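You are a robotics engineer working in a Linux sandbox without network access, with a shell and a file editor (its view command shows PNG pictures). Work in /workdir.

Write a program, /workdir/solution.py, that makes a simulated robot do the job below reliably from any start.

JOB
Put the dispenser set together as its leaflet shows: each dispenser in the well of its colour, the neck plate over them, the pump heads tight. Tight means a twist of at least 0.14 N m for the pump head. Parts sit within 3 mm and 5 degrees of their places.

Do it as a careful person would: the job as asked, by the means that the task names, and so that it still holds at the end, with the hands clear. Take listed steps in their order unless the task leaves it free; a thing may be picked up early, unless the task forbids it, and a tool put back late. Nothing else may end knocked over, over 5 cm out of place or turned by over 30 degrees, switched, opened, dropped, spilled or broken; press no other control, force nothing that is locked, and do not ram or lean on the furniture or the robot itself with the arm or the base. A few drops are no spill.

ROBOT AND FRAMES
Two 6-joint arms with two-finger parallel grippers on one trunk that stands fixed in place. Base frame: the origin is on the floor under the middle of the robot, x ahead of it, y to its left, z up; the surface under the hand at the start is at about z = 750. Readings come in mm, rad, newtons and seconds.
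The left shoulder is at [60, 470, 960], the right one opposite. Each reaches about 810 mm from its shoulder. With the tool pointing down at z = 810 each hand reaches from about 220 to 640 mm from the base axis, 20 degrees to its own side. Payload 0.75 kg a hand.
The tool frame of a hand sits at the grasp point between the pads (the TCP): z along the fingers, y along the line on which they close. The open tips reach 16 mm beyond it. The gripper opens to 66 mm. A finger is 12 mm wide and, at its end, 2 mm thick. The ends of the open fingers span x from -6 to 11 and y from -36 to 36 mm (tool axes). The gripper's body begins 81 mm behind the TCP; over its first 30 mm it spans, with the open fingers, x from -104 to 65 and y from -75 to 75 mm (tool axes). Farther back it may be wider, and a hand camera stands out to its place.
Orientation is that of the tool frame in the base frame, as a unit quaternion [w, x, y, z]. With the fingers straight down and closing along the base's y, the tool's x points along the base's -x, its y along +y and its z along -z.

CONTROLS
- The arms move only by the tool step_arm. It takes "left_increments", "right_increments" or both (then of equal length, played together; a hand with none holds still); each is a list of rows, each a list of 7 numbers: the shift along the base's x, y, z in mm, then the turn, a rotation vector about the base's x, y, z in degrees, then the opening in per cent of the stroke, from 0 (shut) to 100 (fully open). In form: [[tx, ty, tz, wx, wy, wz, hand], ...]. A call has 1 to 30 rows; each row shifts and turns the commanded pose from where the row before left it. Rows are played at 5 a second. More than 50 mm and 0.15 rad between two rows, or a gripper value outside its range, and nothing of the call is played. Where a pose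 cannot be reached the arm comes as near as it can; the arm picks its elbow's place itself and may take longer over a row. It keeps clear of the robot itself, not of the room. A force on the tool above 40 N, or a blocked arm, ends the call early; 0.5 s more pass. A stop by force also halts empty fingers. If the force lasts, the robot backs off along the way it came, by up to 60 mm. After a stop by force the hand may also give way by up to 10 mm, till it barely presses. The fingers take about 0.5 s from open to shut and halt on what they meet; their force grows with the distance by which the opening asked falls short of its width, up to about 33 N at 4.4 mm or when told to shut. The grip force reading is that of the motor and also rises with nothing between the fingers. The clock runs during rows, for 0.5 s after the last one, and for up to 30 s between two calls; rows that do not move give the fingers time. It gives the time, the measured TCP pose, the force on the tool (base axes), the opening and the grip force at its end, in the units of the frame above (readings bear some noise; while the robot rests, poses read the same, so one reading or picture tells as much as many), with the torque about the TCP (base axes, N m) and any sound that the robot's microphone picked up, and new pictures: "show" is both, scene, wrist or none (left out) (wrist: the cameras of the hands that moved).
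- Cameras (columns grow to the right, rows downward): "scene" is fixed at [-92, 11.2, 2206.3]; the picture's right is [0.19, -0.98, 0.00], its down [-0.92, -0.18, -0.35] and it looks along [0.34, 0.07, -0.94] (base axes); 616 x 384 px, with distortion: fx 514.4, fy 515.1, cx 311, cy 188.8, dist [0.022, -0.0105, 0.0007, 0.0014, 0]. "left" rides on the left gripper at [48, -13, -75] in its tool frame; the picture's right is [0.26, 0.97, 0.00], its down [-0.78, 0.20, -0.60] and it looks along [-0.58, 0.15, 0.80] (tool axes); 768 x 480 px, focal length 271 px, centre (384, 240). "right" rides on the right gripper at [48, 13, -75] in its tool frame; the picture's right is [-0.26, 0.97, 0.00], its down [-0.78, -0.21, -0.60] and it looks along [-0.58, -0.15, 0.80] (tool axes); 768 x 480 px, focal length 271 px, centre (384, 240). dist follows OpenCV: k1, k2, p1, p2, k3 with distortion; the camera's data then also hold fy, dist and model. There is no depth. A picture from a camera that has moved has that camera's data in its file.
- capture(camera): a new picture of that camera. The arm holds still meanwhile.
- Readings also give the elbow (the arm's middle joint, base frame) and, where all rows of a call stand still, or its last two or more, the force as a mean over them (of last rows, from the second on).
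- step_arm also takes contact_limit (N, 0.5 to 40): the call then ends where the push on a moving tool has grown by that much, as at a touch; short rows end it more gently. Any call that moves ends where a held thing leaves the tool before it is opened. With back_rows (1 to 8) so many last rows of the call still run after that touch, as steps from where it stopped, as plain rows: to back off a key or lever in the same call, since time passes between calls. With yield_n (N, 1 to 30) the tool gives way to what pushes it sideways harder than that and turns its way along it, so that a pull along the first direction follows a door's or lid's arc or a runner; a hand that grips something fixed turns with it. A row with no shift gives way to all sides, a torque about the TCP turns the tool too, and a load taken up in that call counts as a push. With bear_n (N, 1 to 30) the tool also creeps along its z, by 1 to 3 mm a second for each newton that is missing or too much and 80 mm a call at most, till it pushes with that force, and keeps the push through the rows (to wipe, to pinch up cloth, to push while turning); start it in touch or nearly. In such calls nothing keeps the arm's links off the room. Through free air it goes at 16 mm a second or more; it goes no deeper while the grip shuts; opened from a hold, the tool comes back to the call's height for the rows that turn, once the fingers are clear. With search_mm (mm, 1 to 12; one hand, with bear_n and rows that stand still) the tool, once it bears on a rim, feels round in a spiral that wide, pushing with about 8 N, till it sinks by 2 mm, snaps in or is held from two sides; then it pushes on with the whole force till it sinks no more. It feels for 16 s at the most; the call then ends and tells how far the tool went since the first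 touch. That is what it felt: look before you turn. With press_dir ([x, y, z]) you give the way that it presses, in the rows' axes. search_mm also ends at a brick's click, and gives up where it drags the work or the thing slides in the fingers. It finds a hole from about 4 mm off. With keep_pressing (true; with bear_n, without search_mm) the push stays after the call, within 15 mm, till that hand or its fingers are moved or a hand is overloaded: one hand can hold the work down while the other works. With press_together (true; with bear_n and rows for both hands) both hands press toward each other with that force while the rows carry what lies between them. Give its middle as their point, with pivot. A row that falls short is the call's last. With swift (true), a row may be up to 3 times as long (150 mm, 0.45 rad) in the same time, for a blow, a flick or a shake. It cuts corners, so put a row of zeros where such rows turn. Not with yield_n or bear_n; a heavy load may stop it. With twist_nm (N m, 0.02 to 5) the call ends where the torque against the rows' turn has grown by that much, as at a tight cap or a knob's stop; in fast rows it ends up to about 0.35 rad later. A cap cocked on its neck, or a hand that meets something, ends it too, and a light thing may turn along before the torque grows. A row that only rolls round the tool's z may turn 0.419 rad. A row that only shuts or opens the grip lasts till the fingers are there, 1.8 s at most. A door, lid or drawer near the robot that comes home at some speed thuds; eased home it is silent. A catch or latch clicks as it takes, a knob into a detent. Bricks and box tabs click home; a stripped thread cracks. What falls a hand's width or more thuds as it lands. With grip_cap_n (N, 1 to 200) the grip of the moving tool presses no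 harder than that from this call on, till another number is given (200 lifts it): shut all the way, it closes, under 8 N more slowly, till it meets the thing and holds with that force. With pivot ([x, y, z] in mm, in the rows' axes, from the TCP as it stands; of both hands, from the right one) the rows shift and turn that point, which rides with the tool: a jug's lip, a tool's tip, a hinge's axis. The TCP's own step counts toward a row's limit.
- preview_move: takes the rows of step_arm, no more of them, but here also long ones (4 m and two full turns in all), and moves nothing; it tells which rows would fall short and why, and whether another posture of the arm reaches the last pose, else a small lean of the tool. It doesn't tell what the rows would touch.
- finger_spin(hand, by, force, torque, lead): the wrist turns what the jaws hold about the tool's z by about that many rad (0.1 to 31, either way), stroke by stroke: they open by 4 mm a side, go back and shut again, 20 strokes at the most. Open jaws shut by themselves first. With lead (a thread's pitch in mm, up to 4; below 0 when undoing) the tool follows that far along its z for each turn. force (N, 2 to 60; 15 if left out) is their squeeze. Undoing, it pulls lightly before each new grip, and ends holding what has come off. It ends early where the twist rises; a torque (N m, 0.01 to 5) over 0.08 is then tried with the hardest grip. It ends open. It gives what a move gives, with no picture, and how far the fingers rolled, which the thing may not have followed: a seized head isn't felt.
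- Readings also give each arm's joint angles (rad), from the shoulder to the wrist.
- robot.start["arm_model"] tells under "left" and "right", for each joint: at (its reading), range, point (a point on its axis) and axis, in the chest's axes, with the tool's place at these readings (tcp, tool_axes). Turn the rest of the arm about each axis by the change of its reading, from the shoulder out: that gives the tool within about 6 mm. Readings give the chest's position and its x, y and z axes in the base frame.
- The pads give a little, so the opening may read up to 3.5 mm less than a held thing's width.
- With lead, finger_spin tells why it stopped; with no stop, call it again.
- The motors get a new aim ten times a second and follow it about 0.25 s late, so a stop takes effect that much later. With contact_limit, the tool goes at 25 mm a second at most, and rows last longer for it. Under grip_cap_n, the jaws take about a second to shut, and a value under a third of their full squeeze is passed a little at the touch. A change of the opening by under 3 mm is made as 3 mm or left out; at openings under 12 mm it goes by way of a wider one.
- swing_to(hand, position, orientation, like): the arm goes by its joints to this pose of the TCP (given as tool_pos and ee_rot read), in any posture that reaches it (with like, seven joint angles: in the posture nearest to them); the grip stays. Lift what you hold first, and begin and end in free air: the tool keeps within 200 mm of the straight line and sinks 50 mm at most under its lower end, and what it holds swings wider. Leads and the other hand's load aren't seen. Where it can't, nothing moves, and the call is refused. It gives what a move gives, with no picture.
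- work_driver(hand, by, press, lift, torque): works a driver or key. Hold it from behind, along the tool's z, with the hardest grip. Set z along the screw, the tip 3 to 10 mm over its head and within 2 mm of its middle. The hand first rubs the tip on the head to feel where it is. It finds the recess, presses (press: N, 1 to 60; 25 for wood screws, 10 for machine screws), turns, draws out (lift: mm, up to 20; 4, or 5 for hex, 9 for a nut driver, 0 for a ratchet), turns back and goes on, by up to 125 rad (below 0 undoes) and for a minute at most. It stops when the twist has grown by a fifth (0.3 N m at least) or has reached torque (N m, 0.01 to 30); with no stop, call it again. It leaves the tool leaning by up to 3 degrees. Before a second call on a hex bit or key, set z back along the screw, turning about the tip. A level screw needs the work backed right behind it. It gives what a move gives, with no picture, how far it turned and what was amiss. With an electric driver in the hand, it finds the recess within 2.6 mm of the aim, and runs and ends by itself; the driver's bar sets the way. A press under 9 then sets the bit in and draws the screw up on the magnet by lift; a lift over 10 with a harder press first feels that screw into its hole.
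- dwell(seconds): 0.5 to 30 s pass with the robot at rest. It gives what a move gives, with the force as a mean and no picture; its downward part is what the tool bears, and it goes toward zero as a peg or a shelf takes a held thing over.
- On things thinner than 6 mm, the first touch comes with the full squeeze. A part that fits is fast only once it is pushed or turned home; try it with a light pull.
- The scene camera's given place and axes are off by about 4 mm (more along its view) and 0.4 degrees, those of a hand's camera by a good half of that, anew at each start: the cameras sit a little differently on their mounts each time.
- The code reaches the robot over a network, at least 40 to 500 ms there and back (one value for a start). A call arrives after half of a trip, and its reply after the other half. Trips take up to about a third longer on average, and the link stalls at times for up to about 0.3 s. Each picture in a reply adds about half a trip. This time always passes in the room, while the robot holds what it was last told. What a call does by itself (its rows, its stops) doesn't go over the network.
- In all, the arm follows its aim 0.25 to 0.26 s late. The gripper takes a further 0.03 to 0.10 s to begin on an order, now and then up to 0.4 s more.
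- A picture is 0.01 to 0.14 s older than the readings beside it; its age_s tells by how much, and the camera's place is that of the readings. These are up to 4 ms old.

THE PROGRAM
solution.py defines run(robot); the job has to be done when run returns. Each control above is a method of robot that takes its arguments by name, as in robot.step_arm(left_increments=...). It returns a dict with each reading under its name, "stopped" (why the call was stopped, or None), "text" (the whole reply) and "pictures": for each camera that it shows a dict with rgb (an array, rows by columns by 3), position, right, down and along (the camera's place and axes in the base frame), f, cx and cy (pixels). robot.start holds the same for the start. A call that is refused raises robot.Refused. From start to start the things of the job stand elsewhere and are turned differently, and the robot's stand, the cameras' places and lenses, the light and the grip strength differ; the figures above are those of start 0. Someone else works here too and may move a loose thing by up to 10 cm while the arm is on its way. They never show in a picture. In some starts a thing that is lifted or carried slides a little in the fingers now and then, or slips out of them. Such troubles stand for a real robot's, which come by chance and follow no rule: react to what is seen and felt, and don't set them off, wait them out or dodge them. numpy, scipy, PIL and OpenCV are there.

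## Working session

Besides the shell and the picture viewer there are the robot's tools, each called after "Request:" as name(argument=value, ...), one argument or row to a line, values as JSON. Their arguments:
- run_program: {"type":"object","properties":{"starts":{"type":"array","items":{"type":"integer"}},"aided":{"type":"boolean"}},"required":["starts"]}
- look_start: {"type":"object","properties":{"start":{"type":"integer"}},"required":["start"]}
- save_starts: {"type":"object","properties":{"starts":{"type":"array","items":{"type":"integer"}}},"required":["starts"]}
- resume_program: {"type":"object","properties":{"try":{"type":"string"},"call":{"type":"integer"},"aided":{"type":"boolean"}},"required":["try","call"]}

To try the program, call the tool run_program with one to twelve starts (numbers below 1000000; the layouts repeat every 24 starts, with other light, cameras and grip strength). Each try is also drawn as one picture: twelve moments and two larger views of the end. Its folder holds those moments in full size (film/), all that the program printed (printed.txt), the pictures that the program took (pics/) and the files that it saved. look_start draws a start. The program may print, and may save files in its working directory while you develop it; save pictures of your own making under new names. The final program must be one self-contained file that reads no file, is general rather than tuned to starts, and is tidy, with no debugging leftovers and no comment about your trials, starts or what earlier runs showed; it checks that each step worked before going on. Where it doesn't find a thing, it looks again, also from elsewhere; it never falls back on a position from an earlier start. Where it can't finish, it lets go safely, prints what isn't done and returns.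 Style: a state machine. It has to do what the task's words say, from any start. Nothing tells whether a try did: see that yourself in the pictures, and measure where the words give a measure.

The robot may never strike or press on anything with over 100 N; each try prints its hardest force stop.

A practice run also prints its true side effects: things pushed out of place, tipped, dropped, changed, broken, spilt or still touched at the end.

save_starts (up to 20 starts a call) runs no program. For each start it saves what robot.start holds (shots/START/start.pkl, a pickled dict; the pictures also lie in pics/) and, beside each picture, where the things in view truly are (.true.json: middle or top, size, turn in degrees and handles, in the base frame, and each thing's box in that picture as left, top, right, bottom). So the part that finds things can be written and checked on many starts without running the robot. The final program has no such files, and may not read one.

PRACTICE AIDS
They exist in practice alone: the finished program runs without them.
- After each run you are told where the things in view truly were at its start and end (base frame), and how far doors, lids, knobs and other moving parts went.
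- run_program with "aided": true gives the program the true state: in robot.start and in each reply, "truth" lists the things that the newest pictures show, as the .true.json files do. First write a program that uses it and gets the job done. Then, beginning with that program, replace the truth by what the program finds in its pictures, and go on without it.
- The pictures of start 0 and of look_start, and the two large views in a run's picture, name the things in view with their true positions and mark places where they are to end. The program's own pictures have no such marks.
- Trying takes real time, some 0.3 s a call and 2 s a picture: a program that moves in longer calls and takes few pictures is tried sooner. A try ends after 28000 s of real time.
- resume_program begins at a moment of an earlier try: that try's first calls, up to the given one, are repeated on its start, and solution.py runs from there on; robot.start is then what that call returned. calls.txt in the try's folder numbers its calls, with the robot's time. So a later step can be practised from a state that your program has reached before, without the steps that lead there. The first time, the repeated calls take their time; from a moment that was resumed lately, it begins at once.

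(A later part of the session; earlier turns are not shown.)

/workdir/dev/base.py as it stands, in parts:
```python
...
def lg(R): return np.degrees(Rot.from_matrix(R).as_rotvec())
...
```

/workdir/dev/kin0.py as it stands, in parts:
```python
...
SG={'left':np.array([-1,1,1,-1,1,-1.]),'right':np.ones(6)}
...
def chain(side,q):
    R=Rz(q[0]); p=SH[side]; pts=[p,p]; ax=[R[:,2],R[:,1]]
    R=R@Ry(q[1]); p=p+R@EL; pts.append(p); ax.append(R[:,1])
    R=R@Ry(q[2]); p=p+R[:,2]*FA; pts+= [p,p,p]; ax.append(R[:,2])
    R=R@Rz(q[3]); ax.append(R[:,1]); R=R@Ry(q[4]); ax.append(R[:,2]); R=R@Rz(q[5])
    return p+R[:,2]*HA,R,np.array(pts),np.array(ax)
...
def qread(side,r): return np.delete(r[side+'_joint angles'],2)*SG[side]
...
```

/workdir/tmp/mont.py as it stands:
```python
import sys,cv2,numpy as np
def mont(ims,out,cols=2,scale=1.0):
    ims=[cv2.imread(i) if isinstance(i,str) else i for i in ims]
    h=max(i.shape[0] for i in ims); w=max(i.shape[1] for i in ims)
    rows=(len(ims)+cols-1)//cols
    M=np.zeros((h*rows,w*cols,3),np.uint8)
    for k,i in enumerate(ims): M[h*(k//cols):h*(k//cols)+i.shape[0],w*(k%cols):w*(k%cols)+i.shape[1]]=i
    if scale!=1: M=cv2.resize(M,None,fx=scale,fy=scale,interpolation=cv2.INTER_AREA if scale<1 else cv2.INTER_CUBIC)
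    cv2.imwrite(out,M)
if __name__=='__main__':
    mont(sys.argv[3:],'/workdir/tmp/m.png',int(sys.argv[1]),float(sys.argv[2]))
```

Request:
run_program(
  starts=[0,9,20],
  aided=true,
)

```text
start 0: the program ran to its end; ended at 285 s after 185 calls; force stops 0; side effects: none; picture: runs/005_start0/film.png
truly, at the start (base frame, mm): dispenser caddy middle [483.0, -56.0, 779.0], turned -90.0 degrees; shampoo dispenser middle [536.0, 84.0, 814.0], turned -171.0 degrees; shower gel dispenser middle [398.0, 153.0, 814.0], turned 25.0 degrees; body lotion dispenser middle [514.0, 177.0, 814.0], turned -18.0 degrees; neck plate middle [396.0, 3.0, 762.0], turned -74.0 degrees; pump head middle [398.0, -330.0, 760.0], turned -110.0 degrees; pump head middle [363.0, -84.0, 770.0], turned 159.0 degrees; pump head middle [524.0, -306.0, 769.0], turned 160.0 degrees; work board middle [438.0, -56.0, 785.0], turned -90.0 degrees
truly, at the end (base frame, mm): dispenser caddy middle [483.0, -56.0, 779.0], turned -90.0 degrees; shampoo dispenser middle [536.0, 84.0, 814.0], turned -171.0 degrees; shower gel dispenser middle [398.0, 153.0, 814.0], turned 25.0 degrees; body lotion dispenser middle [514.0, 177.0, 814.0], turned -18.0 degrees; neck plate middle [396.0, 3.0, 762.0], turned -74.0 degrees; pump head middle [398.0, -330.0, 760.0], turned -110.0 degrees; pump head middle [363.0, -84.0, 770.0], turned 159.0 degrees; pump head middle [524.0, -306.0, 769.0], turned 160.0 degrees; yellow t-shirt middle [423.0, 524.0, 784.0], its own corners (two of the hem, then the upper outer ends) [[327.0, 492.0, 753.0], [419.0, 489.0, 751.0], [492.0, 452.0, 754.0], [389.0, 619.0, 751.0]], the middle of its top edge [518.0, 564.0, 761.0], 23% lying open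; blue towel middle [437.0, -462.0, 771.0], its own corners [[443.0, -417.0, 753.0], [511.0, -529.0, 753.0], [442.0, -580.0, 758.0], [334.0, -377.0, 754.0]], 29% lying open; dispenser set leaflet middle [642.0, 448.0, 883.0], turned -89.0 degrees
  18.95   6.14 -21.01] fkerr [ 0.37 -0.24 -0.11]
still r t 239.8 cmd [ 318.96 -233.    996.67] err [-1.96 -0.4   2.43] [ 0.69 -0.01 -0.04] F [-3.2, -2.4, -0.5] T [0.1, -0.03, 0.0] o 65.9 0.0 
  dq [-1.  1. -1. -1.  1.  1.] qerr [ -0.81 -11.52   6.97   8.69  -2.28  -4.  ] fkerr [-0.25  0.38 -0.06]
still r t 243.4 cmd [ 471.2  -172.65  977.88] err [-2.8  -0.25 -1.08] [0.35 1.36 0.11] F [-4.8, -3.2, -1.4] T [0.0, 0.12, -0.03] o 65.9 0.1 
  dq [-1.  1. -1. -1. -1. -1.] qerr [-5.09  3.18 -2.62 17.   14.85 -6.96] fkerr [ 0.41 -0.46  0.3 ]
still r t 248.2 cmd [ 342.26  -66.37 1047.41] err [ 0.94  1.77 -8.41] [-1.34  0.2   0.48] F [1.7, 6.3, 1.6] T [0.02, 0.1, -0.03] o 65.9 0.0 
  dq [ 1. -1.  1. -1. -1.  1.] qerr [ 0.77 17.88  0.11 -2.62 -1.2  -9.28] fkerr [-0.35 -0.01  0.24]
still r t 254.1 cmd [ 271.09  -15.6  1049.17] err [ 0.01  1.2  -7.47] [-0.74  1.45  0.76] F [4.7, 6.4, 0.4] T [-0.11, 0.04, 0.1] o 65.9 0.0 
  dq [-1. -1.  1.  1. -1. -1.] qerr [ -5.76  23.36 -11.4   17.22  25.46 -11.91] fkerr [-0.47  0.38  0.14]
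still r t 259.3 cmd [406.73 -98.38 991.64] err [-2.23 -0.42 -0.94] [ 0.35  0.23 -0.03] F [-6.0, -6.1, -1.9] T [0.09, -0.04, 0.04] o 65.9 0.0 
  dq [-1.  1. -1. -1.  1.  1.] qerr [ -0.04 -10.46  19.43   7.   -10.57  -1.59] fkerr [-0.13 -0.08  0.42]
still r t 261.5 cmd [ 340.02 -132.    965.79] err [ 0.48 -1.3  -5.49] [-0.26  0.65  0.25] F [3.9, 5.4, 1.1] T [-0.08, 0.13, -0.01] o 65.9 0.0 
  dq [ 1. -1.  1. -1. -1.  1.] qerr [ -6.05   7.55   5.36   8.    -4.61 -11.42] fkerr [-0.06 -0.07  0.25]
still r t 267.3 cmd [ 434.   -171.46 1006.25] err [-0.3   0.96 -6.25] [-0.54  2.49  1.01] F [6.1, 2.2, 0.9] T [-0.12, 0.11, 0.12] o 65.9 0.1 
  dq [-1. -1.  1.  1. -1. -1.] qerr [ -5.2   27.36 -27.7   -2.73  46.32   8.44] fkerr [0.22 0.34 0.94]
still r t 273.9 cmd [ 347.33 -270.29 1035.59] err [-0.63 -1.61 -4.79] [-0.31  1.09 -0.03] F [0.7, -0.5, -3.9] T [0.11, -0.1, 0.0] o 65.9 0.1 
  dq [ 1. -1. -1. -1.  1.  1.] qerr [-7.39  7.19  6.34  7.    3.88 -8.84] fkerr [-0.08 -0.33  0.41]
still r t 279.1 cmd [424.16 -52.51 986.12] err [ 0.24 -2.09  2.78] [0.5  0.64 0.25] F [-0.1, -0.6, 2.4] T [-0.07, 0.12, 0.12] o 65.9 0.1 
  dq [ 1.  1.  1.  1. -1. -1.] qerr [-11.09  -4.23  -0.74  21.33  21.68 -17.24] fkerr [-0.1  -0.34 -0.35]
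still r t 282.4 cmd [ 287.33 -199.28  989.45] err [ 0.67 -0.52  1.35] [0.29 0.02 0.16] F [3.9, 3.8, 0.2] T [0.16, -0.03, 0.01] o 65.9 0.0 
  dq [ 1. -1.  1. -1.  1.  1.] qerr [ -6.62  -3.86  -0.23  14.69  -3.08 -20.45] fkerr [-0.01  0.27  0.16]

start 9: the program ran to its end; ended at 310 s after 185 calls; force stops 0; side effects: none; picture: runs/005_start9/film.png
truly, at the start (base frame, mm): dispenser caddy middle [418.0, 69.0, 779.0], turned 79.0 degrees; shampoo dispenser middle [507.0, 285.0, 814.0], turned -7.0 degrees; shower gel dispenser middle [361.0, 360.0, 772.0], turned 74.0 degrees; body lotion dispenser middle [358.0, 237.0, 814.0], turned -27.0 degrees; neck plate middle [332.0, -65.0, 762.0], turned 0.0 degrees; pump head middle [321.0, -88.0, 784.0], turned -110.0 degrees; pump head middle [401.0, -123.0, 771.0], turned -109.0 degrees; pump head middle [349.0, -229.0, 762.0], turned -115.0 degrees; work board middle [402.0, 50.0, 785.0], turned -90.0 degrees; blue towel middle [387.0, -362.0, 771.0], its own corners [[393.0, -317.0, 753.0], [461.0, -429.0, 753.0], [392.0, -480.0, 758.0], [284.0, -277.0, 754.0]], 29% lying open; white box middle [662.0, -100.0, 825.0], turned -93.0 degrees
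truly, at the end (base frame, mm): dispenser caddy middle [418.0, 69.0, 779.0], turned 79.0 degrees; shampoo dispenser middle [507.0, 285.0, 814.0], turned -7.0 degrees; shower gel dispenser middle [361.0, 360.0, 772.0], turned 74.0 degrees; body lotion dispenser middle [358.0, 237.0, 814.0], turned -27.0 degrees; neck plate middle [332.0, -65.0, 762.0], turned 0.0 degrees; pump head middle [321.0, -88.0, 784.0], turned -110.0 degrees; pump head middle [401.0, -123.0, 771.0], turned -109.0 degrees; pump head middle [349.0, -229.0, 762.0], turned -115.0 degrees; blue towel middle [387.0, -362.0, 771.0], its own corners [[393.0, -317.0, 753.0], [461.0, -429.0, 753.0], [392.0, -480.0, 758.0], [284.0, -277.0, 754.0]], 29% lying open; yellow t-shirt middle [373.0, 624.0, 784.0], its own corners (two of the hem, then the upper outer ends) [[277.0, 592.0, 753.0], [369.0, 589.0, 751.0], [442.0, 552.0, 754.0], [339.0, 719.0, 751.0]], the middle of its top edge [468.0, 664.0, 761.0], 23% lying open; dispenser set leaflet middle [584.0, 561.0, 883.0], turned -89.0 degrees
3   10.84 -10.54   2.95   7.14   0.99] fkerr [-0.11  0.09  0.3 ]
still r t 259.9 cmd [ 318.96 -233.    996.67] err [-2.16 -0.9   2.83] [ 0.46 -0.01 -0.  ] F [-3.9, -2.9, -1.6] T [0.09, -0.07, 0.01] o 66.0 0.0 
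  dq [-1.  1. -1. -1.  1.  1.] qerr [ -0.81 -13.52   6.97   5.69  -0.28  -3.  ] fkerr [-0.01  0.12  0.34]
still r t 263.9 cmd [ 471.2  -172.65  977.88] err [-3.7   0.25 -0.68] [0.35 1.36 0.11] F [-6.9, -4.1, -1.5] T [-0.03, 0.12, 0.01] o 66.0 0.1 
  dq [-1.  1. -1. -1. -1. -1.] qerr [-3.09  0.18  0.38 19.   14.85 -6.96] fkerr [-0.07 -0.21  0.53]
still r t 269.0 cmd [ 342.26  -66.37 1047.41] err [ 1.94  0.97 -8.41] [-1.02  0.43  0.37] F [1.8, 5.2, -0.4] T [0.06, 0.03, 0.05] o 66.0 0.0 
  dq [ 1. -1.  1. -1. -1.  1.] qerr [-4.23 15.88  1.11  2.38 -6.2  -9.28] fkerr [0.04 0.18 0.25]
still r t 275.4 cmd [ 271.09  -15.6  1049.17] err [ 0.31  1.3  -5.87] [-0.63  1.55  0.7 ] F [4.2, 6.4, -0.4] T [-0.07, 0.01, 0.05] o 66.0 0.1 
  dq [-1. -1.  1.  1. -1. -1.] qerr [ -7.76  21.36 -12.4   19.22  25.46 -13.91] fkerr [0.01 0.06 0.11]
still r t 281.0 cmd [406.73 -98.38 991.64] err [-1.93 -0.12  0.56] [0.   0.11 0.32] F [-5.6, -6.4, -2.5] T [0.1, -0.04, 0.02] o 66.0 0.0 
  dq [-1.  1. -1. -1.  1.  1.] qerr [ 1.96 -3.46  4.43  2.    1.43 -4.59] fkerr [ 0.06  0.16 -0.13]
still r t 283.6 cmd [ 340.02 -132.    965.79] err [ 0.38  1.2  -5.29] [-0.37  0.42  0.24] F [3.1, 6.1, 0.6] T [-0.06, 0.06, -0.05] o 66.0 0.1 
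  dq [ 1. -1.  1. -1. -1.  1.] qerr [-1.05 14.55 -1.64  4.   -2.61 -6.42] fkerr [-0.14 -0.27 -0.72]
still r t 289.8 cmd [ 434.   -171.46 1006.25] err [ 0.8   0.66 -5.75] [-0.26  2.24  0.96] F [6.1, 2.8, -1.3] T [-0.06, 0.05, 0.08] o 66.0 0.1 
  dq [-1. -1.  1.  1. -1. -1.] qerr [ -9.2   27.36 -23.7    6.27  43.32  -1.56] fkerr [-0.25 -0.26 -0.13]
still r t 296.9 cmd [ 347.33 -270.29 1035.59] err [-0.53 -1.31 -2.79] [-0.39  0.52 -0.14] F [-0.7, 0.4, -3.1] T [0.11, -0.1, -0.03] o 66.0 0.0 
  dq [ 1. -1. -1. -1.  1.  1.] qerr [-3.39  4.19  4.34  2.    3.88 -1.84] fkerr [-0.21 -0.16  0.04]
still r t 302.7 cmd [424.16 -52.51 986.12] err [-0.26 -2.49  4.08] [0.59 0.81 0.22] F [-0.4, 0.6, 2.5] T [-0.07, 0.06, 0.1] o 66.0 0.0 
  dq [ 1.  1.  1.  1. -1. -1.] qerr [-9.09 -7.23  0.26 16.33 21.68 -8.24] fkerr [-0.57  0.23 -0.75]
still r t 306.4 cmd [ 287.33 -199.28  989.45] err [ 1.97 -1.12  2.85] [ 0.53  0.09 -0.25] F [4.6, 3.5, 0.4] T [0.15, 0.01, 0.04] o 66.0 0.1 
  dq [ 1. -1.  1. -1.  1.  1.] qerr [-11.62  -3.86  -5.23  19.69   1.92 -22.45] fkerr [ 0.05  0.36 -0.02]

start 20: the program ran to its end; ended at 279 s after 185 calls; force stops 0; side effects: none; picture: runs/005_start20/film.png
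truly, at the start (base frame, mm): dispenser caddy middle [491.0, -12.0, 779.0], turned -89.0 degrees; shampoo dispenser middle [622.0, 144.0, 772.0], turned 84.0 degrees; shower gel dispenser middle [379.0, 103.0, 814.0], turned -61.0 degrees; body lotion dispenser middle [487.0, 134.0, 814.0], turned 122.0 degrees; neck plate middle [323.0, -51.0, 761.0], turned 98.0 degrees; pump head middle [408.0, 11.0, 770.0], turned -174.0 degrees; pump head middle [427.0, -242.0, 813.0], turned -124.0 degrees; pump head middle [445.0, -136.0, 773.0], turned -32.0 degrees; work board middle [446.0, -12.0, 785.0], turned -89.0 degrees; blue towel middle [437.0, -412.0, 771.0], its own corners [[443.0, -367.0, 753.0], [511.0, -479.0, 753.0], [442.0, -530.0, 758.0], [334.0, -327.0, 754.0]], 29% lying open; white box middle [712.0, -150.0, 825.0], turned -93.0 degrees
truly, at the end (base frame, mm): dispenser caddy middle [491.0, -12.0, 779.0], turned -89.0 degrees; shampoo dispenser middle [622.0, 144.0, 772.0], turned 84.0 degrees; shower gel dispenser middle [379.0, 103.0, 814.0], turned -61.0 degrees; body lotion dispenser middle [487.0, 134.0, 814.0], turned 122.0 degrees; neck plate middle [323.0, -51.0, 761.0], turned 98.0 degrees; pump head middle [408.0, 11.0, 770.0], turned -174.0 degrees; pump head middle [427.0, -242.0, 813.0], turned -124.0 degrees; pump head middle [445.0, -136.0, 773.0], turned -32.0 degrees; blue towel middle [437.0, -412.0, 771.0], its own corners [[443.0, -367.0, 753.0], [511.0, -479.0, 753.0], [442.0, -530.0, 758.0], [334.0, -327.0, 754.0]], 29% lying open; yellow t-shirt middle [423.0, 574.0, 784.0], its own corners (two of the hem, then the upper outer ends) [[327.0, 542.0, 753.0], [419.0, 539.0, 751.0], [492.0, 502.0, 754.0], [389.0, 669.0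, 751.0]], the middle of its top edge [518.0, 614.0, 761.0], 23% lying open; dispenser set leaflet middle [626.0, 487.0, 883.0], turned -90.0 degrees
r [-3.3   7.84 -1.54 -5.05  4.14  7.99] fkerr [0.31 0.01 0.47]
still r t 234.4 cmd [ 318.96 -233.    996.67] err [-2.16 -0.6   1.83] [ 0.02 -0.1   0.19] F [-4.2, -4.1, -1.3] T [0.07, -0.17, 0.02] o 66.0 0.1 
  dq [-1.  1. -1. -1.  1.  1.] qerr [ 2.19 -9.52  6.97  0.69 -0.28 -1.  ] fkerr [ 0.04 -0.05 -0.1 ]
still r t 237.9 cmd [ 471.2  -172.65  977.88] err [-1.8  -0.45 -0.88] [ 0.11  1.02 -0.3 ] F [-7.8, -4.5, -1.0] T [-0.15, 0.11, 0.02] o 66.0 0.0 
  dq [-1.  1. -1. -1. -1. -1.] qerr [-3.09  3.18 -4.62 12.   12.85  0.04] fkerr [0.06 0.22 0.67]
still r t 242.7 cmd [ 342.26  -66.37 1047.41] err [  1.74   1.47 -10.51] [-1.38  0.11  0.23] F [1.4, 4.6, -0.1] T [0.09, 0.04, 0.04] o 66.0 0.1 
  dq [ 1. -1.  1. -1. -1.  1.] qerr [-1.23 22.88  1.11 -4.62 -3.2  -2.28] fkerr [ 0.07  0.25 -0.09]
still r t 248.5 cmd [ 271.09  -15.6  1049.17] err [ 0.91  1.9  -9.07] [-0.84  1.34  0.44] F [3.7, 6.1, 0.4] T [-0.13, 0.06, 0.11] o 66.0 0.1 
  dq [-1. -1.  1.  1. -1. -1.] qerr [-4.76 25.36 -7.4  12.22 14.46 -6.91] fkerr [ 0.01 -0.13 -0.51]
still r t 253.6 cmd [406.73 -98.38 991.64] err [-1.93  0.08  0.26] [-0.23  0.    0.09] F [-6.5, -6.3, -2.3] T [0.18, -0.09, 0.03] o 66.0 0.1 
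  dq [-1.  1. -1. -1.  1.  1.] qerr [ 3.96 -3.46  4.43 -2.    1.43  0.41] fkerr [-0.1   0.11  0.17]
still r t 255.7 cmd [ 340.02 -132.    965.79] err [-0.12 -3.1  -8.59] [-1.06  0.64  0.15] F [3.3, 5.9, -0.3] T [-0.11, 0.11, -0.06] o 66.0 0.0 
  dq [ 1. -1.  1. -1. -1.  1.] qerr [-3.05 12.55 12.36  1.   -4.61 -8.42] fkerr [-0.44  0.32 -0.62]
still r t 261.3 cmd [ 434.   -171.46 1006.25] err [ 0.5   1.16 -7.65] [-0.2   2.11  1.09] F [3.9, 1.5, 0.0] T [-0.07, 0.04, 0.1] o 66.0 0.0 
  dq [-1. -1.  1.  1. -1. -1.] qerr [ -7.2   29.36 -20.7    9.27  38.32  -8.56] fkerr [-0.27  0.04  0.22]
still r t 267.8 cmd [ 347.33 -270.29 1035.59] err [ 1.27 -2.01 -5.89] [-0.6   0.67  0.09] F [1.3, 0.1, -2.9] T [0.12, -0.13, 0.03] o 66.0 0.0 
  dq [ 1. -1. -1. -1.  1.  1.] qerr [-5.39 11.19  6.34 -2.   -1.12 -8.84] fkerr [-0.31 -0.11  0.09]
still r t 272.9 cmd [424.16 -52.51 986.12] err [ 0.34 -0.99  2.48] [0.38 0.5  0.05] F [-0.8, -0.1, 3.1] T [-0.09, 0.09, 0.15] o 66.0 0.0 
  dq [ 1.  1.  1.  1. -1. -1.] qerr [-6.09 -4.23 -2.74  9.33 14.68 -3.24] fkerr [-0.33 -0.15  0.48]
still r t 276.2 cmd [ 287.33 -199.28  989.45] err [ 3.57 -0.52  0.85] [ 0.18  0.   -0.35] F [2.9, 3.5, 0.6] T [0.09, -0.03, -0.01] o 66.0 0.0 
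  dq [ 1. -1.  1. -1.  1.  1.] qerr [-10.62   5.14  -7.23   7.69  -1.08  -9.45] fkerr [-0.04  0.4   0.15]
```

```bash
cd /workdir; python3 -c "
import cv2,scipy,numpy; print(cv2.__version__,scipy.__version__,numpy.__version__)
import importlib
for m in ['torch','numba','matplotlib','sklearn']:
    print(m, importlib.util.find_spec(m) is not None)"; which gcc g++; free -g | head -2
cat > tmp/sfm.py <<'E'
import sys,time
exec(open('/workdir/dev/base.py').read()); exec(open('/workdir/dev/kin0.py').read())
import scipy.sparse as sp, scipy.sparse.linalg as spl
from scipy.sparse.csgraph import connected_components
def load(path):
    D=pickle.load(open(path,'rb')); return D
def camR(p):
    R=np.c_[p['right'],p['down'],p['along']]; u,_,v=np.linalg.svd(R); return u@v
def skew(v):
    S=np.zeros(v.shape[:-1]+(3,3)); S[...,0,1]=-v[...,2];S[...,0,2]=v[...,1];S[...,1,0]=v[...,2];S[...,1,2]=-v[...,0];S[...,2,0]=-v[...,1];S[...,2,1]=v[...,0]; return S
if __name__=='__main__':
    path=sys.argv[1]; D=load(path+'/cal.pkl'); V=D['out']
    masks={}
    for s in ('left','right'):
        st=np.array([cv2.cvtColor(v['pic']['rgb'],cv2.COLOR_RGB2LAB) for v in V if v['side']==s]).astype(float)
        sd=st[...,2].std(0); m=(cv2.GaussianBlur(sd,(0,0),1.5)>4).astype(np.uint8)
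        masks[s]=cv2.erode(m,np.ones((15,15)))*255; cv2.imwrite(f'/workdir/tmp/mask_{s}.png',m*255)
    sift=cv2.SIFT_create(1500,contrastThreshold=0.015); t=time.time()
    for v in V:
        g=cv2.cvtColor(v['pic']['rgb'],cv2.COLOR_RGB2GRAY)
        k,d=sift.detectAndCompute(g,masks[v['side']]); v['k']=np.array([a.pt for a in k])-0.25; v['d']=np.sqrt(d/d.sum(1,keepdims=True))
        v['R']=camR(v['pic']); v['c']=np.array(v['pic']['position'],float)
        v['n']=np.c_[(v['k']-[383.5,239.5])/v['pic']['f'],np.ones(len(k))]
    print('feat',time.time()-t,np.mean([len(v['k']) for v in V]))
    off=np.cumsum([0]+[len(v['k']) for v in V]); E=[]
    for i,a in enumerate(V):
        for j in range(i):
            b=V[j]
            if a['R'][:,2]@b['R'][:,2]<0.6: continue
            S=a['d']@b['d'].T; m=S.argmax(1); s1=S[np.arange(len(m)),m]; mut=S.argmax(0)[m]==np.arange(len(m)); S[np.arange(len(m)),m]=0; s2=S.max(1)
            g=np.nonzero(mut&((1-s1)<0.55*(1-s2)))[0]
            if len(g)<15: continue
            Em,inl=cv2.findEssentialMat(a['n'][g,:2],b['n'][m[g],:2],np.eye(3),cv2.RANSAC,0.999,1/270)
            if inl is None or inl.sum()<15: continue
            g=g[inl.ravel()>0]; E.append(np.c_[off[i]+g,off[j]+m[g]])
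    E=np.concatenate(E); N=off[-1]
    nc,lab=connected_components(sp.coo_matrix((np.ones(len(E)),(E[:,0],E[:,1])),(N,N)),directed=False)
    vi=np.repeat(np.arange(len(V)),np.diff(off)); uv=np.concatenate([v['n'][:,:2] for v in V])
    cnt=np.bincount(lab); keep=cnt[lab]>=3
    vi,uv=vi[keep],uv[keep]; _,pi=np.unique(lab[keep],return_inverse=True)
    R=np.array([v['R'] for v in V]); C=np.array([v['c'] for v in V]); R0=R.copy(); C0=C.copy(); P=pi.max()+1
    d=np.einsum('nij,nj->ni',R[vi],np.c_[uv,np.ones(len(uv))]); d/=np.linalg.norm(d,axis=1,keepdims=True)
    tt=np.clip((760-C[vi,2])/np.minimum(d[:,2],-0.05),100,800); X=np.zeros((P,3)); np.add.at(X,pi,C[vi]+d*tt[:,None]); X/=np.bincount(pi)[:,None]
    print('pts',P,'obs',len(vi),time.time()-t)
    n=len(V); K=np.zeros((2,4)); sd_=np.array([v['side']=='right' for v in V]).astype(int)
    for it,sc in enumerate([30]*4+[10]*4+[3]*4+[1]*6+[.5]*6):
        Y=np.einsum('nji,nj->ni',R[vi],X[pi]-C[vi]); z=np.maximum(Y[:,2],20); u=Y[:,:2]/z[:,None]
        Jk=np.stack([uv,uv*(uv**2).sum(1,keepdims=True),uv*0+[1,0],uv*0+[0,1]],-1)*270.7
        r=(u-uv)*270.7+np.einsum('nij,nj->ni',Jk,K[sd_[vi]]); e=np.linalg.norm(r,axis=1); w=1/np.sqrt(1+(e/sc)**2)/max(sc/2,.3)
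        Jp=np.zeros((len(z),2,3)); Jp[:,0,0]=Jp[:,1,1]=1; Jp[:,:,2]=-u; Jp*=(270.7/z)[:,None,None]
        JX=Jp@R[vi].transpose(0,2,1); Jw=JX@skew(X[pi]-C[vi])
        J=np.concatenate([-JX,Jw,JX,Jk],2)*w[:,None,None]
        cols=np.c_[vi[:,None]*6+np.arange(6),6*n+8+pi[:,None]*3+np.arange(3),6*n+sd_[vi][:,None]*4+np.arange(4)]
        A=sp.csr_matrix((J.ravel(),(np.repeat(np.arange(2*len(z)),13),np.repeat(cols[:,None],2,1).ravel())),(2*len(z),6*n+8+3*P))
        pw=np.r_[np.tile([1/40**2]*3+[1/.2**2]*3,n),np.full(8,1e2 if sc<2 else 1e12),np.full(3*P,1e-5)]
        pr=np.r_[np.c_[C-C0,Rot.from_matrix(R@R0.transpose(0,2,1)).as_rotvec()].ravel(),K.ravel(),np.zeros(3*P)]
        Hh=(A.T@A+sp.diags(pw)).tocsc(); g=A.T@(r*w[:,None]).ravel()+pw*pr; m=6*n+8
        B=Hh[m:,m:].tobsr((3,3)); Bi=sp.bsr_matrix((np.linalg.inv(B.data),B.indices,B.indptr)).tocsr(); W=Hh[:m,m:]
        dc=-np.linalg.solve((Hh[:m,:m]-W@Bi@W.T).toarray(),g[:m]-W@(Bi@g[m:])); dx=-Bi@(g[m:]+W.T@dc)
        X+=dx.reshape(-1,3); K+=dc[6*n:].reshape(2,4); dc=dc[:6*n].reshape(n,6); C+=dc[:,:3]; R=Rot.from_rotvec(dc[:,3:]).as_matrix()@R
    print('med',np.median(e),'K',K*1000,time.time()-t)
    inl=np.bincount(vi[e<1],minlength=n); print(inl)
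    pickle.dump(dict(R=R,C=C,R0=R0,C0=C0,X=X,inl=inl,vi=vi,pi=pi,uv=uv,e=e),open(path+'/ba.pkl','wb'))
E
for s in 0 9 20; do python3 tmp/sfm.py runs/005_start$s; done
```

```text
4.12.0 1.16.1 2.3.5
torch False
numba False
matplotlib False
sklearn False
               total        used        free      shared  buff/cache   available
Mem:               3           0           3           0           0           3
feat 4.027765512466431 675.9666666666667
pts 1634 obs 8022 20.308098554611206
med 0.2575278382010925 K [[ 1.66  1.57  0.76  0.26]
 [ 3.5   1.23 -0.27  0.57]] 21.2438542842865
[151 145  62 101 113 137  65 103 143 182 182 143 228  59  74 234  28 205 183  68  84 173 103 153 113  74 113 189  39 162 149  15  40 321  16  41 118 127  23 215  88  24 125  14  85  71  39 131  23
  52 318  23  26  75  65  40  53 300  96 145]
feat 4.000269174575806 788.6333333333333
pts 1485 obs 6529 23.935537099838257
med 0.2591956412956746 K [[ 5.33  2.47 -0.12  1.55]
 [ 3.88  1.6   0.66  0.55]] 24.702754735946655
[108 103  97 109  85  95  91 143  66 134 158  64 160  31  54 158  20 118 125  16  82  97  41 179  98  62 184 101  44 176 153  28  82 130  22  18  65  50  47 106  79  16 136  64  72  33  45  46 150
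  79 223  19  24 125 110  79  42 204  79 183]
feat 4.261032819747925 1050.3833333333334
pts 2264 obs 10831 31.328356981277466
med 0.24773380185720464 K [[ 0.55  0.58  0.34 -0.2 ]
 [ 1.8   0.5  -0.12 -1.93]] 32.622353315353394
[233 215  66 169 201 210 146 190 153 279 220 179 323 139  99 342  83 260 254  82 149 223 131 212 190 110 198 253  58 226 187  32 119 231  34  73 164 150  31 144 129   0 202  62 112  72  76 159 143
  81 282  21  29 135 163  95  94 276 116 244]which: no gcc in (/usr/local/sbin:/usr/local/bin:/usr/sbin:/usr/bin:/sbin:/bin)
which: no g++ in (/usr/local/sbin:/usr/local/bin:/usr/sbin:/usr/bin:/sbin:/bin)
```

```bash
cd /workdir; cat > tmp/fit.py <<'E'
import sys
exec(open('/workdir/tmp/sfm.py').read().split("if __name__")[0])
def grav(side,q):
    p,R,pts,ax=chain(side,q)
    ms=[(1,(pts[1]+pts[2])/2,0.8),(2,pts[2]+(pts[3]-pts[2])*0.55,0.75),(4,pts[3]+R[:,2]*70,0.8)]
    t=np.zeros(6)
    for j in range(6):
        for k,c,m in ms:
            if j<=k: t[j]+=ax[j]@np.cross(c-pts[j],[0,0,-9.81*m])/1000
    return t
def feats(v,kind):
    s=v['side']; q=qread(s,v['read']); t=grav(s,q); F=[];N=[]
    def add(name,j,val): e=np.zeros(6); e[j]=val; F.append(e); N.append(f'{name}{j+1}')
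    for j in range(6): add('o',j,1)
    if 'g' in kind:
        for j in (1,2,3,4): add('g',j,t[j])
    if 's' in kind:
        for j in (3,4): add('s',j,np.tanh(t[j]/TS))
    if 'b' in kind:
        for j in range(6): add('b',j,np.sign(v['q'][j]-v['q0'][j]))
    if 'l' in kind:
        for j in range(6): add('l',j,q[j]-[-SG[s][0]*-0.9,.3,1.2,0,1.5,0][j])
    if 'h' in kind:
        for j in range(6): add('hs',j,np.sin(q[j])); add('hc',j,np.cos(q[j]))
    return np.array(F).T,N
TS=0.05
def fit(path,kind,show=False):
    V=load(path+'/cal.pkl')['out']; B=load(path+'/ba.pkl'); A=[];b=[];idx=[];Js=[]
    for i,v in enumerate(V):
        if B['inl'][i]<50: continue
        s=v['side']; k=int(s=='right'); q=qread(s,v['read']); p,R,pts,ax=chain(s,q); c=B['C0'][i]
        J=np.r_[np.cross(ax,c-pts).T,ax.T]; F,N=feats(v,kind); m=F.shape[1]+6
        a=np.zeros((6,7+2*m)); a[:3,:3]=np.eye(3); a[3:,3:6]=np.eye(3); a[:3,3:6]=-skew(c-[400,0,758]); a[:3,6]=c-[400,0,758]
        a[:,7+k*m:7+k*m+m-6]=J@F; a[:3,7+k*m+m-6:7+k*m+m-3]=R; a[3:,7+k*m+m-3:7+k*m+m]=R
        A.append(a); b.append(np.r_[B['C'][i]-c,np.radians(lg(B['R'][i]@B['R0'][i].T))]); idx.append(i); Js.append(J)
    W=np.array([1,1,1,300,300,300.]); A=np.array(A); b=np.array(b)
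    pr=np.r_[[30]*3,[.1]*4,np.tile(np.r_[[.05]*(m-6),[2]*3,[.004]*3],2)]
    Aw=(A*W[:,None]).reshape(-1,A.shape[2]); x=np.linalg.solve(Aw.T@Aw+np.diag(1/pr**2)*.25,Aw.T@(b*W).ravel()); r=b-A@x
    print(path[-7:],kind,'rms',r[:,:3].std(0),np.degrees(r[:,3:].std(0)))
    if show:
        print(' G',x[:3],np.degrees(x[3:6]),x[6])
        for k in (0,1):
            y=x[7+k*m:7+k*m+m]; print(' ',' '.join(f'{n}={np.degrees(a):.2f}' for n,a in zip(N,y)),y[-6:-3],np.degrees(y[-3:]))
    return V,idx,r,Js,x
if __name__=='__main__':
  for s in (0,9,20):
    for kind in ['','g','gs','gsb','gsl','gsblh']: fit(f'runs/005_start{s}',kind,kind=='gsb')
E
python3 tmp/fit.py
```

```text
_start0  rms [0.42 0.41 0.42] [0.08 0.07 0.07]
_start0 g rms [0.43 0.4  0.43] [0.06 0.05 0.07]
_start0 gs rms [0.42 0.4  0.43] [0.06 0.05 0.07]
_start0 gsb rms [0.41 0.38 0.41] [0.06 0.06 0.06]
 G [-6.25 -1.03 30.17] [-0.09 -0.38 -0.54] -0.09275885092982224
  o1=-0.04 o2=-0.00 o3=-0.06 o4=0.80 o5=0.01 o6=-0.70 g2=-0.01 g3=0.07 g4=0.18 g5=0.86 s4=0.01 s5=-0.09 b1=-0.02 b2=-0.00 b3=-0.02 b4=0.01 b5=0.01 b6=-0.04 [-0.27  0.04  4.43] [ 0.04 -0.05 -0.  ]
  o1=-0.69 o2=0.22 o3=-0.08 o4=2.29 o5=-0.21 o6=-2.70 g2=0.01 g3=-0.08 g4=0.39 g5=0.08 s4=-0.10 s5=0.08 b1=0.01 b2=-0.02 b3=0.02 b4=-0.02 b5=-0.03 b6=-0.01 [ 0.18  0.38 -2.68] [-0.09  0.07 -0.02]
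_start0 gsl rms [0.36 0.3  0.41] [0.06 0.06 0.05]
_start0 gsblh rms [0.33 0.3  0.39] [0.05 0.05 0.05]
_start9  rms [0.45 0.34 0.54] [0.07 0.05 0.07]
_start9 g rms [0.44 0.34 0.52] [0.07 0.05 0.07]
_start9 gs rms [0.45 0.35 0.52] [0.07 0.05 0.07]
_start9 gsb rms [0.44 0.33 0.52] [0.07 0.05 0.06]
 G [-4.45  1.35 23.24] [-0.21 -0.26  0.74] -0.08282283844567734
  o1=-0.38 o2=0.07 o3=-0.55 o4=0.68 o5=-0.86 o6=-0.41 g2=0.00 g3=0.16 g4=0.37 g5=0.37 s4=-0.03 s5=-0.06 b1=-0.01 b2=0.02 b3=0.00 b4=0.00 b5=0.01 b6=-0.04 [ 1.92 -0.08 -1.62] [ 0.05  0.04 -0.01]
  o1=-1.01 o2=-0.42 o3=0.60 o4=2.54 o5=-0.32 o6=1.18 g2=0.02 g3=-0.08 g4=-0.21 g5=-0.09 s4=0.04 s5=0.07 b1=0.01 b2=-0.00 b3=0.00 b4=-0.00 b5=0.03 b6=-0.03 [-0.48 -0.09 -3.23] [0.22 0.04 0.  ]
_start9 gsl rms [0.42 0.33 0.47] [0.06 0.05 0.05]
_start9 gsblh rms [0.41 0.31 0.45] [0.06 0.05 0.05]
start20  rms [0.33 0.27 0.43] [0.07 0.06 0.04]
start20 g rms [0.33 0.24 0.36] [0.06 0.05 0.04]
start20 gs rms [0.33 0.24 0.36] [0.06 0.05 0.04]
start20 gsb rms [0.33 0.24 0.36] [0.06 0.05 0.04]
 G [-5.11  3.3  48.36] [ 0.24 -1.38  0.55] -0.16319558802533873
  o1=0.49 o2=-0.13 o3=0.11 o4=-1.23 o5=0.92 o6=-0.40 g2=0.00 g3=-0.07 g4=0.05 g5=0.38 s4=-0.05 s5=-0.04 b1=0.00 b2=-0.01 b3=-0.02 b4=-0.01 b5=-0.01 b6=-0.02 [-3.07  1.04  3.59] [ 0.01 -0.02 -0.01]
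  o1=-0.70 o2=-0.39 o3=-0.52 o4=2.16 o5=0.81 o6=1.48 g2=0.03 g3=0.08 g4=-0.28 g5=0.17 s4=0.05 s5=0.04 b1=0.00 b2=0.02 b3=-0.01 b4=0.01 b5=0.01 b6=0.00 [ 1.73  0.49 -4.5 ] [-0.17 -0.04  0.01]
start20 gsl rms [0.26 0.22 0.34] [0.05 0.05 0.04]
start20 gsblh rms [0.26 0.21 0.32] [0.05 0.05 0.04]
```

```bash
cd /workdir; mkdir -p src; cat > src/a_geom.py <<'E'
import itertools

import cv2
import numpy as np
from scipy import ndimage, sparse
from scipy.sparse.csgraph import connected_components
from scipy.spatial.transform import Rotation

# ---------------------------------------------------------------- geometry
# Lengths are in mm, angles in rad, and a pose is a 4 x 4 matrix.

X, Y, Z = np.eye(3)
DEG = np.pi / 180
norm = np.linalg.norm


def unit(v):
    return v / np.maximum(norm(v, axis=-1, keepdims=True), 1e-9)


def rot(vector):
    return Rotation.from_rotvec(vector).as_matrix()


def rotvec(matrix):
    return Rotation.from_matrix(matrix).as_rotvec()


def spin(axis, angle):
    """Rotation matrices about coordinate axis 0, 1 or 2."""
    angle = np.asarray(angle, float)
    i, j = (axis + 1) % 3, (axis + 2) % 3
    m = np.zeros(angle.shape + (3, 3))
    m[..., axis, axis] = 1
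    m[..., i, i] = m[..., j, j] = np.cos(angle)
    m[..., j, i] = np.sin(angle)
    m[..., i, j] = -m[..., j, i]
    return m


def pose(place=(0, 0, 0), axes=np.eye(3)):
    place = np.asarray(place, float)
    t = np.zeros(np.broadcast_shapes(place.shape[:-1], axes.shape[:-2]) + (4, 4))
    t[..., :3, :3], t[..., :3, 3], t[..., 3, 3] = axes, place, 1
    return t


def inv(t):
    axes = np.swapaxes(t[..., :3, :3], -1, -2)
    return pose(-(axes @ t[..., :3, 3:])[..., 0], axes)


def apply(t, points):
    points = np.asarray(points, float)
    if points.ndim == 1:
        return t[..., :3, :3] @ points + t[..., :3, 3]
    return points @ np.swapaxes(t[..., :3, :3], -1, -2) + t[..., None, :3, 3]


def shifted(t, shift):
    return pose(t[..., :3, 3] + shift, t[..., :3, :3])


def nudged(t, step):
    """The pose after a shift and a turn about its own origin, in base axes."""
    return pose(t[:3, 3] + step[:3], rot(step[3:]) @ t[:3, :3])


def gap(a, b):
    """The step that nudges pose a to pose b."""
    return np.r_[b[:3, 3] - a[:3, 3], rotvec(b[:3, :3] @ a[:3, :3].T)]


def frame(z, y):
    """Axes with the given z, and y as near to the given one as can be."""
    z = unit(np.asarray(z, float))
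    x = unit(np.cross(y, z))
    return np.stack(np.broadcast_arrays(x, np.cross(z, x), z), -1)


def angle(a, b):
    return np.arccos(np.clip(np.sum(unit(a) * unit(b), -1), -1, 1))


def wrap(a, period=2 * np.pi):
    return (a + period / 2) % period - period / 2


def heading(v):
    return np.arctan2(v[..., 1], v[..., 0])


E
cat > tmp/mount.py <<'E'
exec(open('/workdir/src/a_geom.py').read())
import pickle
np.set_printoptions(precision=3,suppress=True,linewidth=200)
for s in ('left','right'):
    M=[];G=[]
    for k in range(24):
        d=pickle.load(open(f'/workdir/shots/{k}/start.pkl','rb')); p=d['pictures'][s]
        T=pose(d[s+'_tool_pos'],Rotation.from_quat(d[s+'_ee_rot'],scalar_first=True).as_matrix())
        M.append((inv(T)@pose(p['position'],np.c_[p['right'],p['down'],p['along']]))[:3].ravel())
        m=d['arm_model'][s]; P=np.array(m['point'])
        G.append([*P[1],norm(P[3]-P[1]),norm(P[5]-P[3]),norm(m['tcp']-P[5]),angle(P[3]-P[1],Z)-abs(m['at'][1]),*d['chest position'],p['f'],p['cx'],p['cy'],'dist' in p,d[s+'_tool_pos'][2],d[s+'_opening']])
    print(np.mean(M,0),np.std(M,0)); print(np.median(G,0),np.std(G,0))
E
python3 tmp/mount.py; python3 tmp/mont.py 2 1 tmp/mask_left.png tmp/mask_right.png
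```

```text
[  0.257  -0.776  -0.576  47.847   0.967   0.206   0.153 -12.671  -0.     -0.596   0.803 -75.566] [0.001 0.001 0.001 0.17  0.    0.001 0.001 0.143 0.001 0.001 0.001 0.147]
[  60.     470.       0.     305.854  300.014  199.724    0.196    0.       0.     960.     270.7    384.     240.       0.    1048.6     66.   ] [ 0.     0.     0.     0.033  0.052  0.023  0.066  0.102  0.108  0.091  0.     0.     0.     0.    35.457  0.058]
[ -0.256  -0.776  -0.576  47.247   0.967  -0.205  -0.153  12.079   0.     -0.596   0.803 -74.634] [0.001 0.001 0.001 0.196 0.    0.001 0.001 0.172 0.001 0.001 0.    0.197]
[  60.    -470.       0.     305.871  299.986  199.732    0.196    0.       0.     960.     270.7    384.     240.       0.    1022.4     66.   ] [ 0.     0.     0.     0.031  0.044  0.036  0.     0.102  0.108  0.091  0.     0.     0.     0.    26.583  0.058]
```

```bash
cd /workdir; cat > src/b_kin.py <<'E'
# -------------------------------------------------------------- kinematics
# Joints: base turn, shoulder, elbow, forearm roll, wrist bend, tool roll.

SIDES = ("left", "right")
SIGN = {"left": 1, "right": -1}
SHOULDER = {side: np.array([60.0, 470.0 * SIGN[side], 960.0]) for side in SIDES}
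UPPER_ARM, FOREARM, HAND = np.array([59.55, 0.0, 300.0]), 300.0, 199.7
LOWEST = np.array([-3.05, -1.81, 0.42, -3.05, 0.25, -3.05])
HIGHEST = np.array([3.05, 1.22, 3.10, 3.05, 2.19, 3.05])
FULL_OPENING = 66.0
DOWN = np.diag([-1.0, 1.0, -1.0])


def chain(side, q):
    """The tool's pose, and a point on each joint's axis and its direction."""
    q = np.moveaxis(np.asarray(q, float), -1, 0)
    base = spin(2, q[0])
    upper = base @ spin(1, q[1])
    fore = upper @ spin(1, q[2])
    rolled = fore @ spin(2, q[3])
    tool = rolled @ spin(1, q[4]) @ spin(2, q[5])
    elbow = SHOULDER[side] + upper @ UPPER_ARM
    wrist = elbow + FOREARM * fore[..., 2]
    shoulder = np.broadcast_to(SHOULDER[side], elbow.shape)
    points = np.stack([shoulder, shoulder, elbow, wrist, wrist, wrist], -2)
    axes = np.stack([base[..., 2], base[..., 1], base[..., 1],
                     fore[..., 2], rolled[..., 1], tool[..., 2]], -2)
    return pose(wrist + HAND * tool[..., 2], tool), points, axes


def forward(side, q):
    return chain(side, q)[0]


def inverse(side, t):
    """Joint angles for tool poses, with the elbow up and the wrist bent down."""
    wrist = t[..., :3, 3] - HAND * t[..., :3, 2] - SHOULDER[side]
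    upper, offset = norm(UPPER_ARM), np.arctan2(UPPER_ARM[0], UPPER_ARM[2])
    cosine = (np.sum(wrist ** 2, -1) - upper ** 2 - FOREARM ** 2) / (2 * upper * FOREARM)
    bend = np.arccos(np.clip(cosine, -1, 1))
    q1 = heading(wrist)
    q2 = (np.arctan2(norm(wrist[..., :2], axis=-1), wrist[..., 2]) - offset
          - np.arctan2(FOREARM * np.sin(bend), upper + FOREARM * np.cos(bend)))
    q3 = bend + offset
    m = np.swapaxes(spin(2, q1) @ spin(1, q2 + q3), -1, -2) @ t[..., :3, :3]
    return np.stack([q1, q2, q3, np.arctan2(m[..., 1, 2], m[..., 0, 2]),
                     np.arccos(np.clip(m[..., 2, 2], -1, 1)),
                     np.arctan2(m[..., 2, 1], -m[..., 2, 0])], -1)


def slack(side, t):
    """How far the joints stay from their limits; negative out of reach."""
    q = inverse(side, t)
    return np.minimum(q - LOWEST, HIGHEST - q).min(-1)


E
cat > src/c_cal.py <<'E'
# ------------------------------------------------------------- calibration


class Calibration:
    """Finds each arm's joint zero errors and its camera's seat on the hand.

    Features that several hand pictures share are adjusted together with these
    twelve numbers per arm, so that all pictures agree on one room.
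    """

    PRIOR = np.tile(np.r_[[0.015] * 3, [0.05] * 3, 2.5, 2.5, 4.0, [0.004] * 3], 2)

    def __init__(self):
        self.errors = np.zeros(24)
        self.views, self.features, self.links = [], [], []
        self.doubt = np.inf

    def of(self, side):
        return self.errors.reshape(2, 12)[SIDES.index(side)]

    def true_tool(self, side, read):
        return forward(side, inverse(side, read) + self.of(side)[:6])

    def true_camera(self, side, read, mount):
        seat = self.of(side)[6:]
        return self.true_tool(side, read) @ nudged(mount, seat)

    def add(self, view):
        grey = cv2.cvtColor(view.rgb, cv2.COLOR_RGB2GRAY)
        mask = cv2.erode(view.clear.astype(np.uint8), np.ones((9, 9)))
        keys, codes = cv2.SIFT_create(1500, contrastThreshold=0.012).detectAndCompute(grey, mask)
        if len(keys) < 30:
            return
        spots = (np.array([k.pt for k in keys]) - 0.25 - view.centre) / view.f
        codes = np.sqrt(codes / codes.sum(1, keepdims=True))
        start = sum(len(f[0]) for f in self.features)
        for old, (old_spots, old_codes, old_start) in zip(self.views, self.features):
            if old.camera[:3, 2] @ view.camera[:3, 2] > 0.45:
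                mine, theirs = self.match(spots, codes, old_spots, old_codes, view.f)
                self.links.append(np.c_[start + mine, old_start + theirs])
        self.views.append(view)
        self.features.append((spots, codes, start))

    @staticmethod
    def match(spots, codes, old_spots, old_codes, focal):
        likeness = codes @ old_codes.T
        rows, best = np.arange(len(codes)), likeness.argmax(1)
        mutual = likeness.argmax(0)[best] == rows
        first = likeness[rows, best]
        likeness[rows, best] = 0
        rows = rows[mutual & (1 - first < 0.6 * (1 - likeness.max(1)))]
        if len(rows) >= 14:
            _, agree = cv2.findEssentialMat(spots[rows], old_spots[best[rows]], np.eye(3),
                                            cv2.RANSAC, 0.999, 1 / focal)
            if agree is not None and agree.sum() >= 12:
                rows = rows[agree.ravel() > 0]
                return rows, best[rows]
        return rows[:0], rows[:0]

    def motion(self, view):
        """How the view's camera shifts and turns with each of the errors."""
        tool, points, axes = chain(view.side, inverse(view.side, view.tool))
        table = np.zeros((6, 2, 12))
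        mine = table[:, SIDES.index(view.side)]
        mine[:3, :6], mine[3:, :6] = np.cross(axes, view.camera[:3, 3] - points).T, axes.T
        mine[:3, 6:9] = mine[3:, 9:] = tool[:3, :3]
        return table.reshape(6, 24)

    def solve(self, table_z):
        """Adjusts the errors; doubt then tells in mm how well the cameras are placed."""
        links = np.concatenate(self.links + [np.zeros((0, 2), int)])
        if len(links) < 100:
            return
        spots = np.concatenate([f[0] for f in self.features])
        seen_in = np.repeat(np.arange(len(self.views)), [len(f[0]) for f in self.features])
        graph = sparse.coo_matrix((np.ones(len(links)), links.T), (len(spots),) * 2)
        track = connected_components(graph, directed=False)[1]
        shared = np.bincount(track)[track] >= 2
        spots, seen_in = spots[shared], seen_in[shared]
        track = np.unique(track[shared], return_inverse=True)[1]
        gather = sparse.csr_matrix((np.ones(len(track)), (track, np.arange(len(track)))))

        def per_track(values):
            return (gather @ values.reshape(len(track), -1)).reshape(-1, *values.shape[1:])

        cameras = np.array([v.camera for v in self.views])[seen_in]
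        rays = unit((cameras[:, :3, :3] @ np.c_[spots, np.ones(len(spots))][..., None])[..., 0])
        depth = np.clip((table_z - cameras[:, 2, 3]) / np.minimum(rays[:, 2], -0.05), 100, 800)
        points = per_track(cameras[:, :3, 3] + rays * depth[:, None]) / np.bincount(track)[:, None]
        focal = self.views[0].f
        for count, scale in enumerate(np.repeat([30, 30, 10, 3, 1, 0.5], 4)):
            cameras = np.array([v.camera for v in self.views])[seen_in]
            arms = points[track] - cameras[:, :3, 3]
            local = (arms[:, None] @ cameras[:, :3, :3])[:, 0]
            depth = np.maximum(local[:, 2:], 20)
            miss = (local[:, :2] / depth - spots) * focal
            weight = 1 / np.sqrt(1 + np.sum(miss ** 2, 1) / scale ** 2) / max(scale / 2, 0.4)
            if scale < 2:
                weight[norm(miss, axis=1) > 5 * scale] = 0
            lens = np.concatenate([np.tile(np.eye(2), (len(depth), 1, 1)),
                                   -(local[:, :2] / depth)[..., None]], 2)
            by_point = (lens @ cameras[:, :3, :3].transpose(0, 2, 1)
                        * (focal * weight[:, None] / depth)[..., None])
            by_error = (np.concatenate([-by_point, np.cross(by_point, arms[:, None])], 2)
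                        @ np.array([self.motion(v) for v in self.views])[seen_in])
            miss = (miss * weight[:, None])[..., None]
            by_point_t = by_point.transpose(0, 2, 1)
            loose = np.linalg.inv(per_track(by_point_t @ by_point) + 1e-5 * np.eye(3))
            mixed, pull = per_track(by_point_t @ by_error), per_track(by_point_t @ miss)
            flat, reduced = by_error.reshape(-1, 24), (loose @ mixed).reshape(-1, 24)
            stiffness = (flat.T @ flat - reduced.T @ mixed.reshape(-1, 24)
                         + np.diag(self.PRIOR ** -2))
            force = flat.T @ miss.ravel() - reduced.T @ pull.ravel() + self.errors / self.PRIOR ** 2
            step = -np.linalg.solve(stiffness, force) * (count >= 3)
            points -= (loose @ (pull + mixed @ step[:, None]))[..., 0]
            self.errors += step
            for view in self.views:
                view.locate(self)
        spread = np.linalg.inv(stiffness)
        self.doubt = max(np.sqrt(np.trace(m[:3] @ spread @ m[:3].T))
                         for m in map(self.motion, self.views))
        self.spread, self.points, self.ninl = spread, points, (weight > 1).sum()  # DEV


E
cat > tmp/caltest.py <<'E'
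import pickle,time
for m in 'a_geom b_kin c_cal'.split(): exec(open(f'/workdir/src/{m}.py').read())
np.set_printoptions(precision=2,suppress=True,linewidth=200)
MK={s:cv2.imread(f'/workdir/tmp/mask_{s}.png',0)>0 for s in SIDES}
class View:
    def __init__(s,v,cal):
        p=v['pic']; s.side=v['side']; r=v['read']; s.rgb=p['rgb']; s.f=p['f']; s.centre=np.array([383.5,239.5]); s.clear=MK[s.side]
        s.read=pose(r[s.side+'_tool_pos'],Rotation.from_quat(r[s.side+'_ee_rot'],scalar_first=True).as_matrix())
        s.mount=inv(s.read)@pose(p['position'],Rotation.from_matrix(np.c_[p['right'],p['down'],p['along']]).as_matrix()); s.locate(cal)
    def locate(s,cal):
        s.tool=cal.true_tool(s.side,s.read); s.camera=cal.true_camera(s.side,s.read,s.mount)
def calib(V):
    cal=Calibration()
    for v in V: cal.add(View(v,cal))
    cal.solve(755); return cal
if __name__=='__main__':
  rng=np.random.default_rng(0)
  for st in (0,9,20):
    V=pickle.load(open(f'/workdir/runs/005_start{st}/cal.pkl','rb'))['out']
    t=time.time(); full=calib(V); print(st,'full',round(time.time()-t),full.ninl,round(full.doubt,2))
    for s in SIDES: e=full.of(s); print('  ',e[:6]/DEG,e[6:9],e[9:]/DEG)
    pickle.dump(full.errors,open(f'/workdir/runs/005_start{st}/err.pkl','wb'))
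    z=full.points[:,2]; print('  z',np.median(z[(z>745)&(z<754)]),np.median(z[(z>754)&(z<762)]))
    for k in range(3):
        idx=np.r_[rng.choice(30,10,False),30+rng.choice(30,10,False)]
        t=time.time(); c=calib([V[i] for i in idx]); out=[]
        for s in SIDES:
            Ts=[pose([380,SIGN[s]*y,z],rot(Z*a*SIGN[s])@rot(Y*b)@DOWN) for y in (30,200) for z in (770,880) for a in (0,-1.5) for b in (0,-.8)]
            g=np.array([gap(full.true_tool(s,T),c.true_tool(s,T)) for T in Ts]); out+=[norm(g[:,:3],axis=1).max(),norm(g[:,3:],axis=1).max()/DEG]
        print('   sub',round(time.time()-t),c.ninl,round(c.doubt,2),np.array(out))
E
python3 tmp/caltest.py
```

```text
0 full 78 13320 0.14
   [-0.16  0.03  0.11  0.74  0.07 -0.78] [-0.02  0.12  4.32] [ 0.06 -0.09  0.03]
   [-0.68  0.15 -0.15  2.29 -0.13 -2.73] [ 0.1   0.47 -2.8 ] [-0.16  0.03  0.02]
  z 750.555832420481 757.9589226066719
   sub 9 2175 0.48 [0.71 0.11 0.61 0.11]
   sub 9 3183 0.4 [0.66 0.08 0.45 0.07]
   sub 8 2166 0.62 [1.02 0.12 0.84 0.06]
9 full 128 12926 0.14
   [-0.27  0.19 -0.09  0.64 -0.79 -0.4 ] [ 1.95  0.22 -0.34] [0.06 0.05 0.03]
   [-0.97 -0.1   0.13  2.52 -0.28  1.17] [-1.05 -0.58 -3.31] [0.22 0.04 0.02]
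  z 750.1132910222445 757.8711913009049
   sub 15 1565 0.61 [0.51 0.06 0.94 0.09]
   sub 18 1844 0.81 [1.48 0.19 0.66 0.1 ]
   sub 16 2283 0.54 [0.33 0.07 0.64 0.1 ]
20 full 125 17257 0.12
   [ 0.58 -0.08  0.   -1.32  0.95 -0.3 ] [-3.35  0.81  4.45] [ 0.06 -0.05 -0.04]
   [-0.63  0.09 -0.38  2.22  0.82  1.58] [ 1.54  0.45 -5.74] [-0.11 -0.1   0.02]
  z 751.0340091201003 757.8177342463534
   sub 16 3160 0.42 [0.93 0.1  0.56 0.1 ]
   sub 15 3359 0.42 [0.51 0.07 0.52 0.08]
   sub 14 2764 0.41 [1.06 0.16 0.55 0.11]
```

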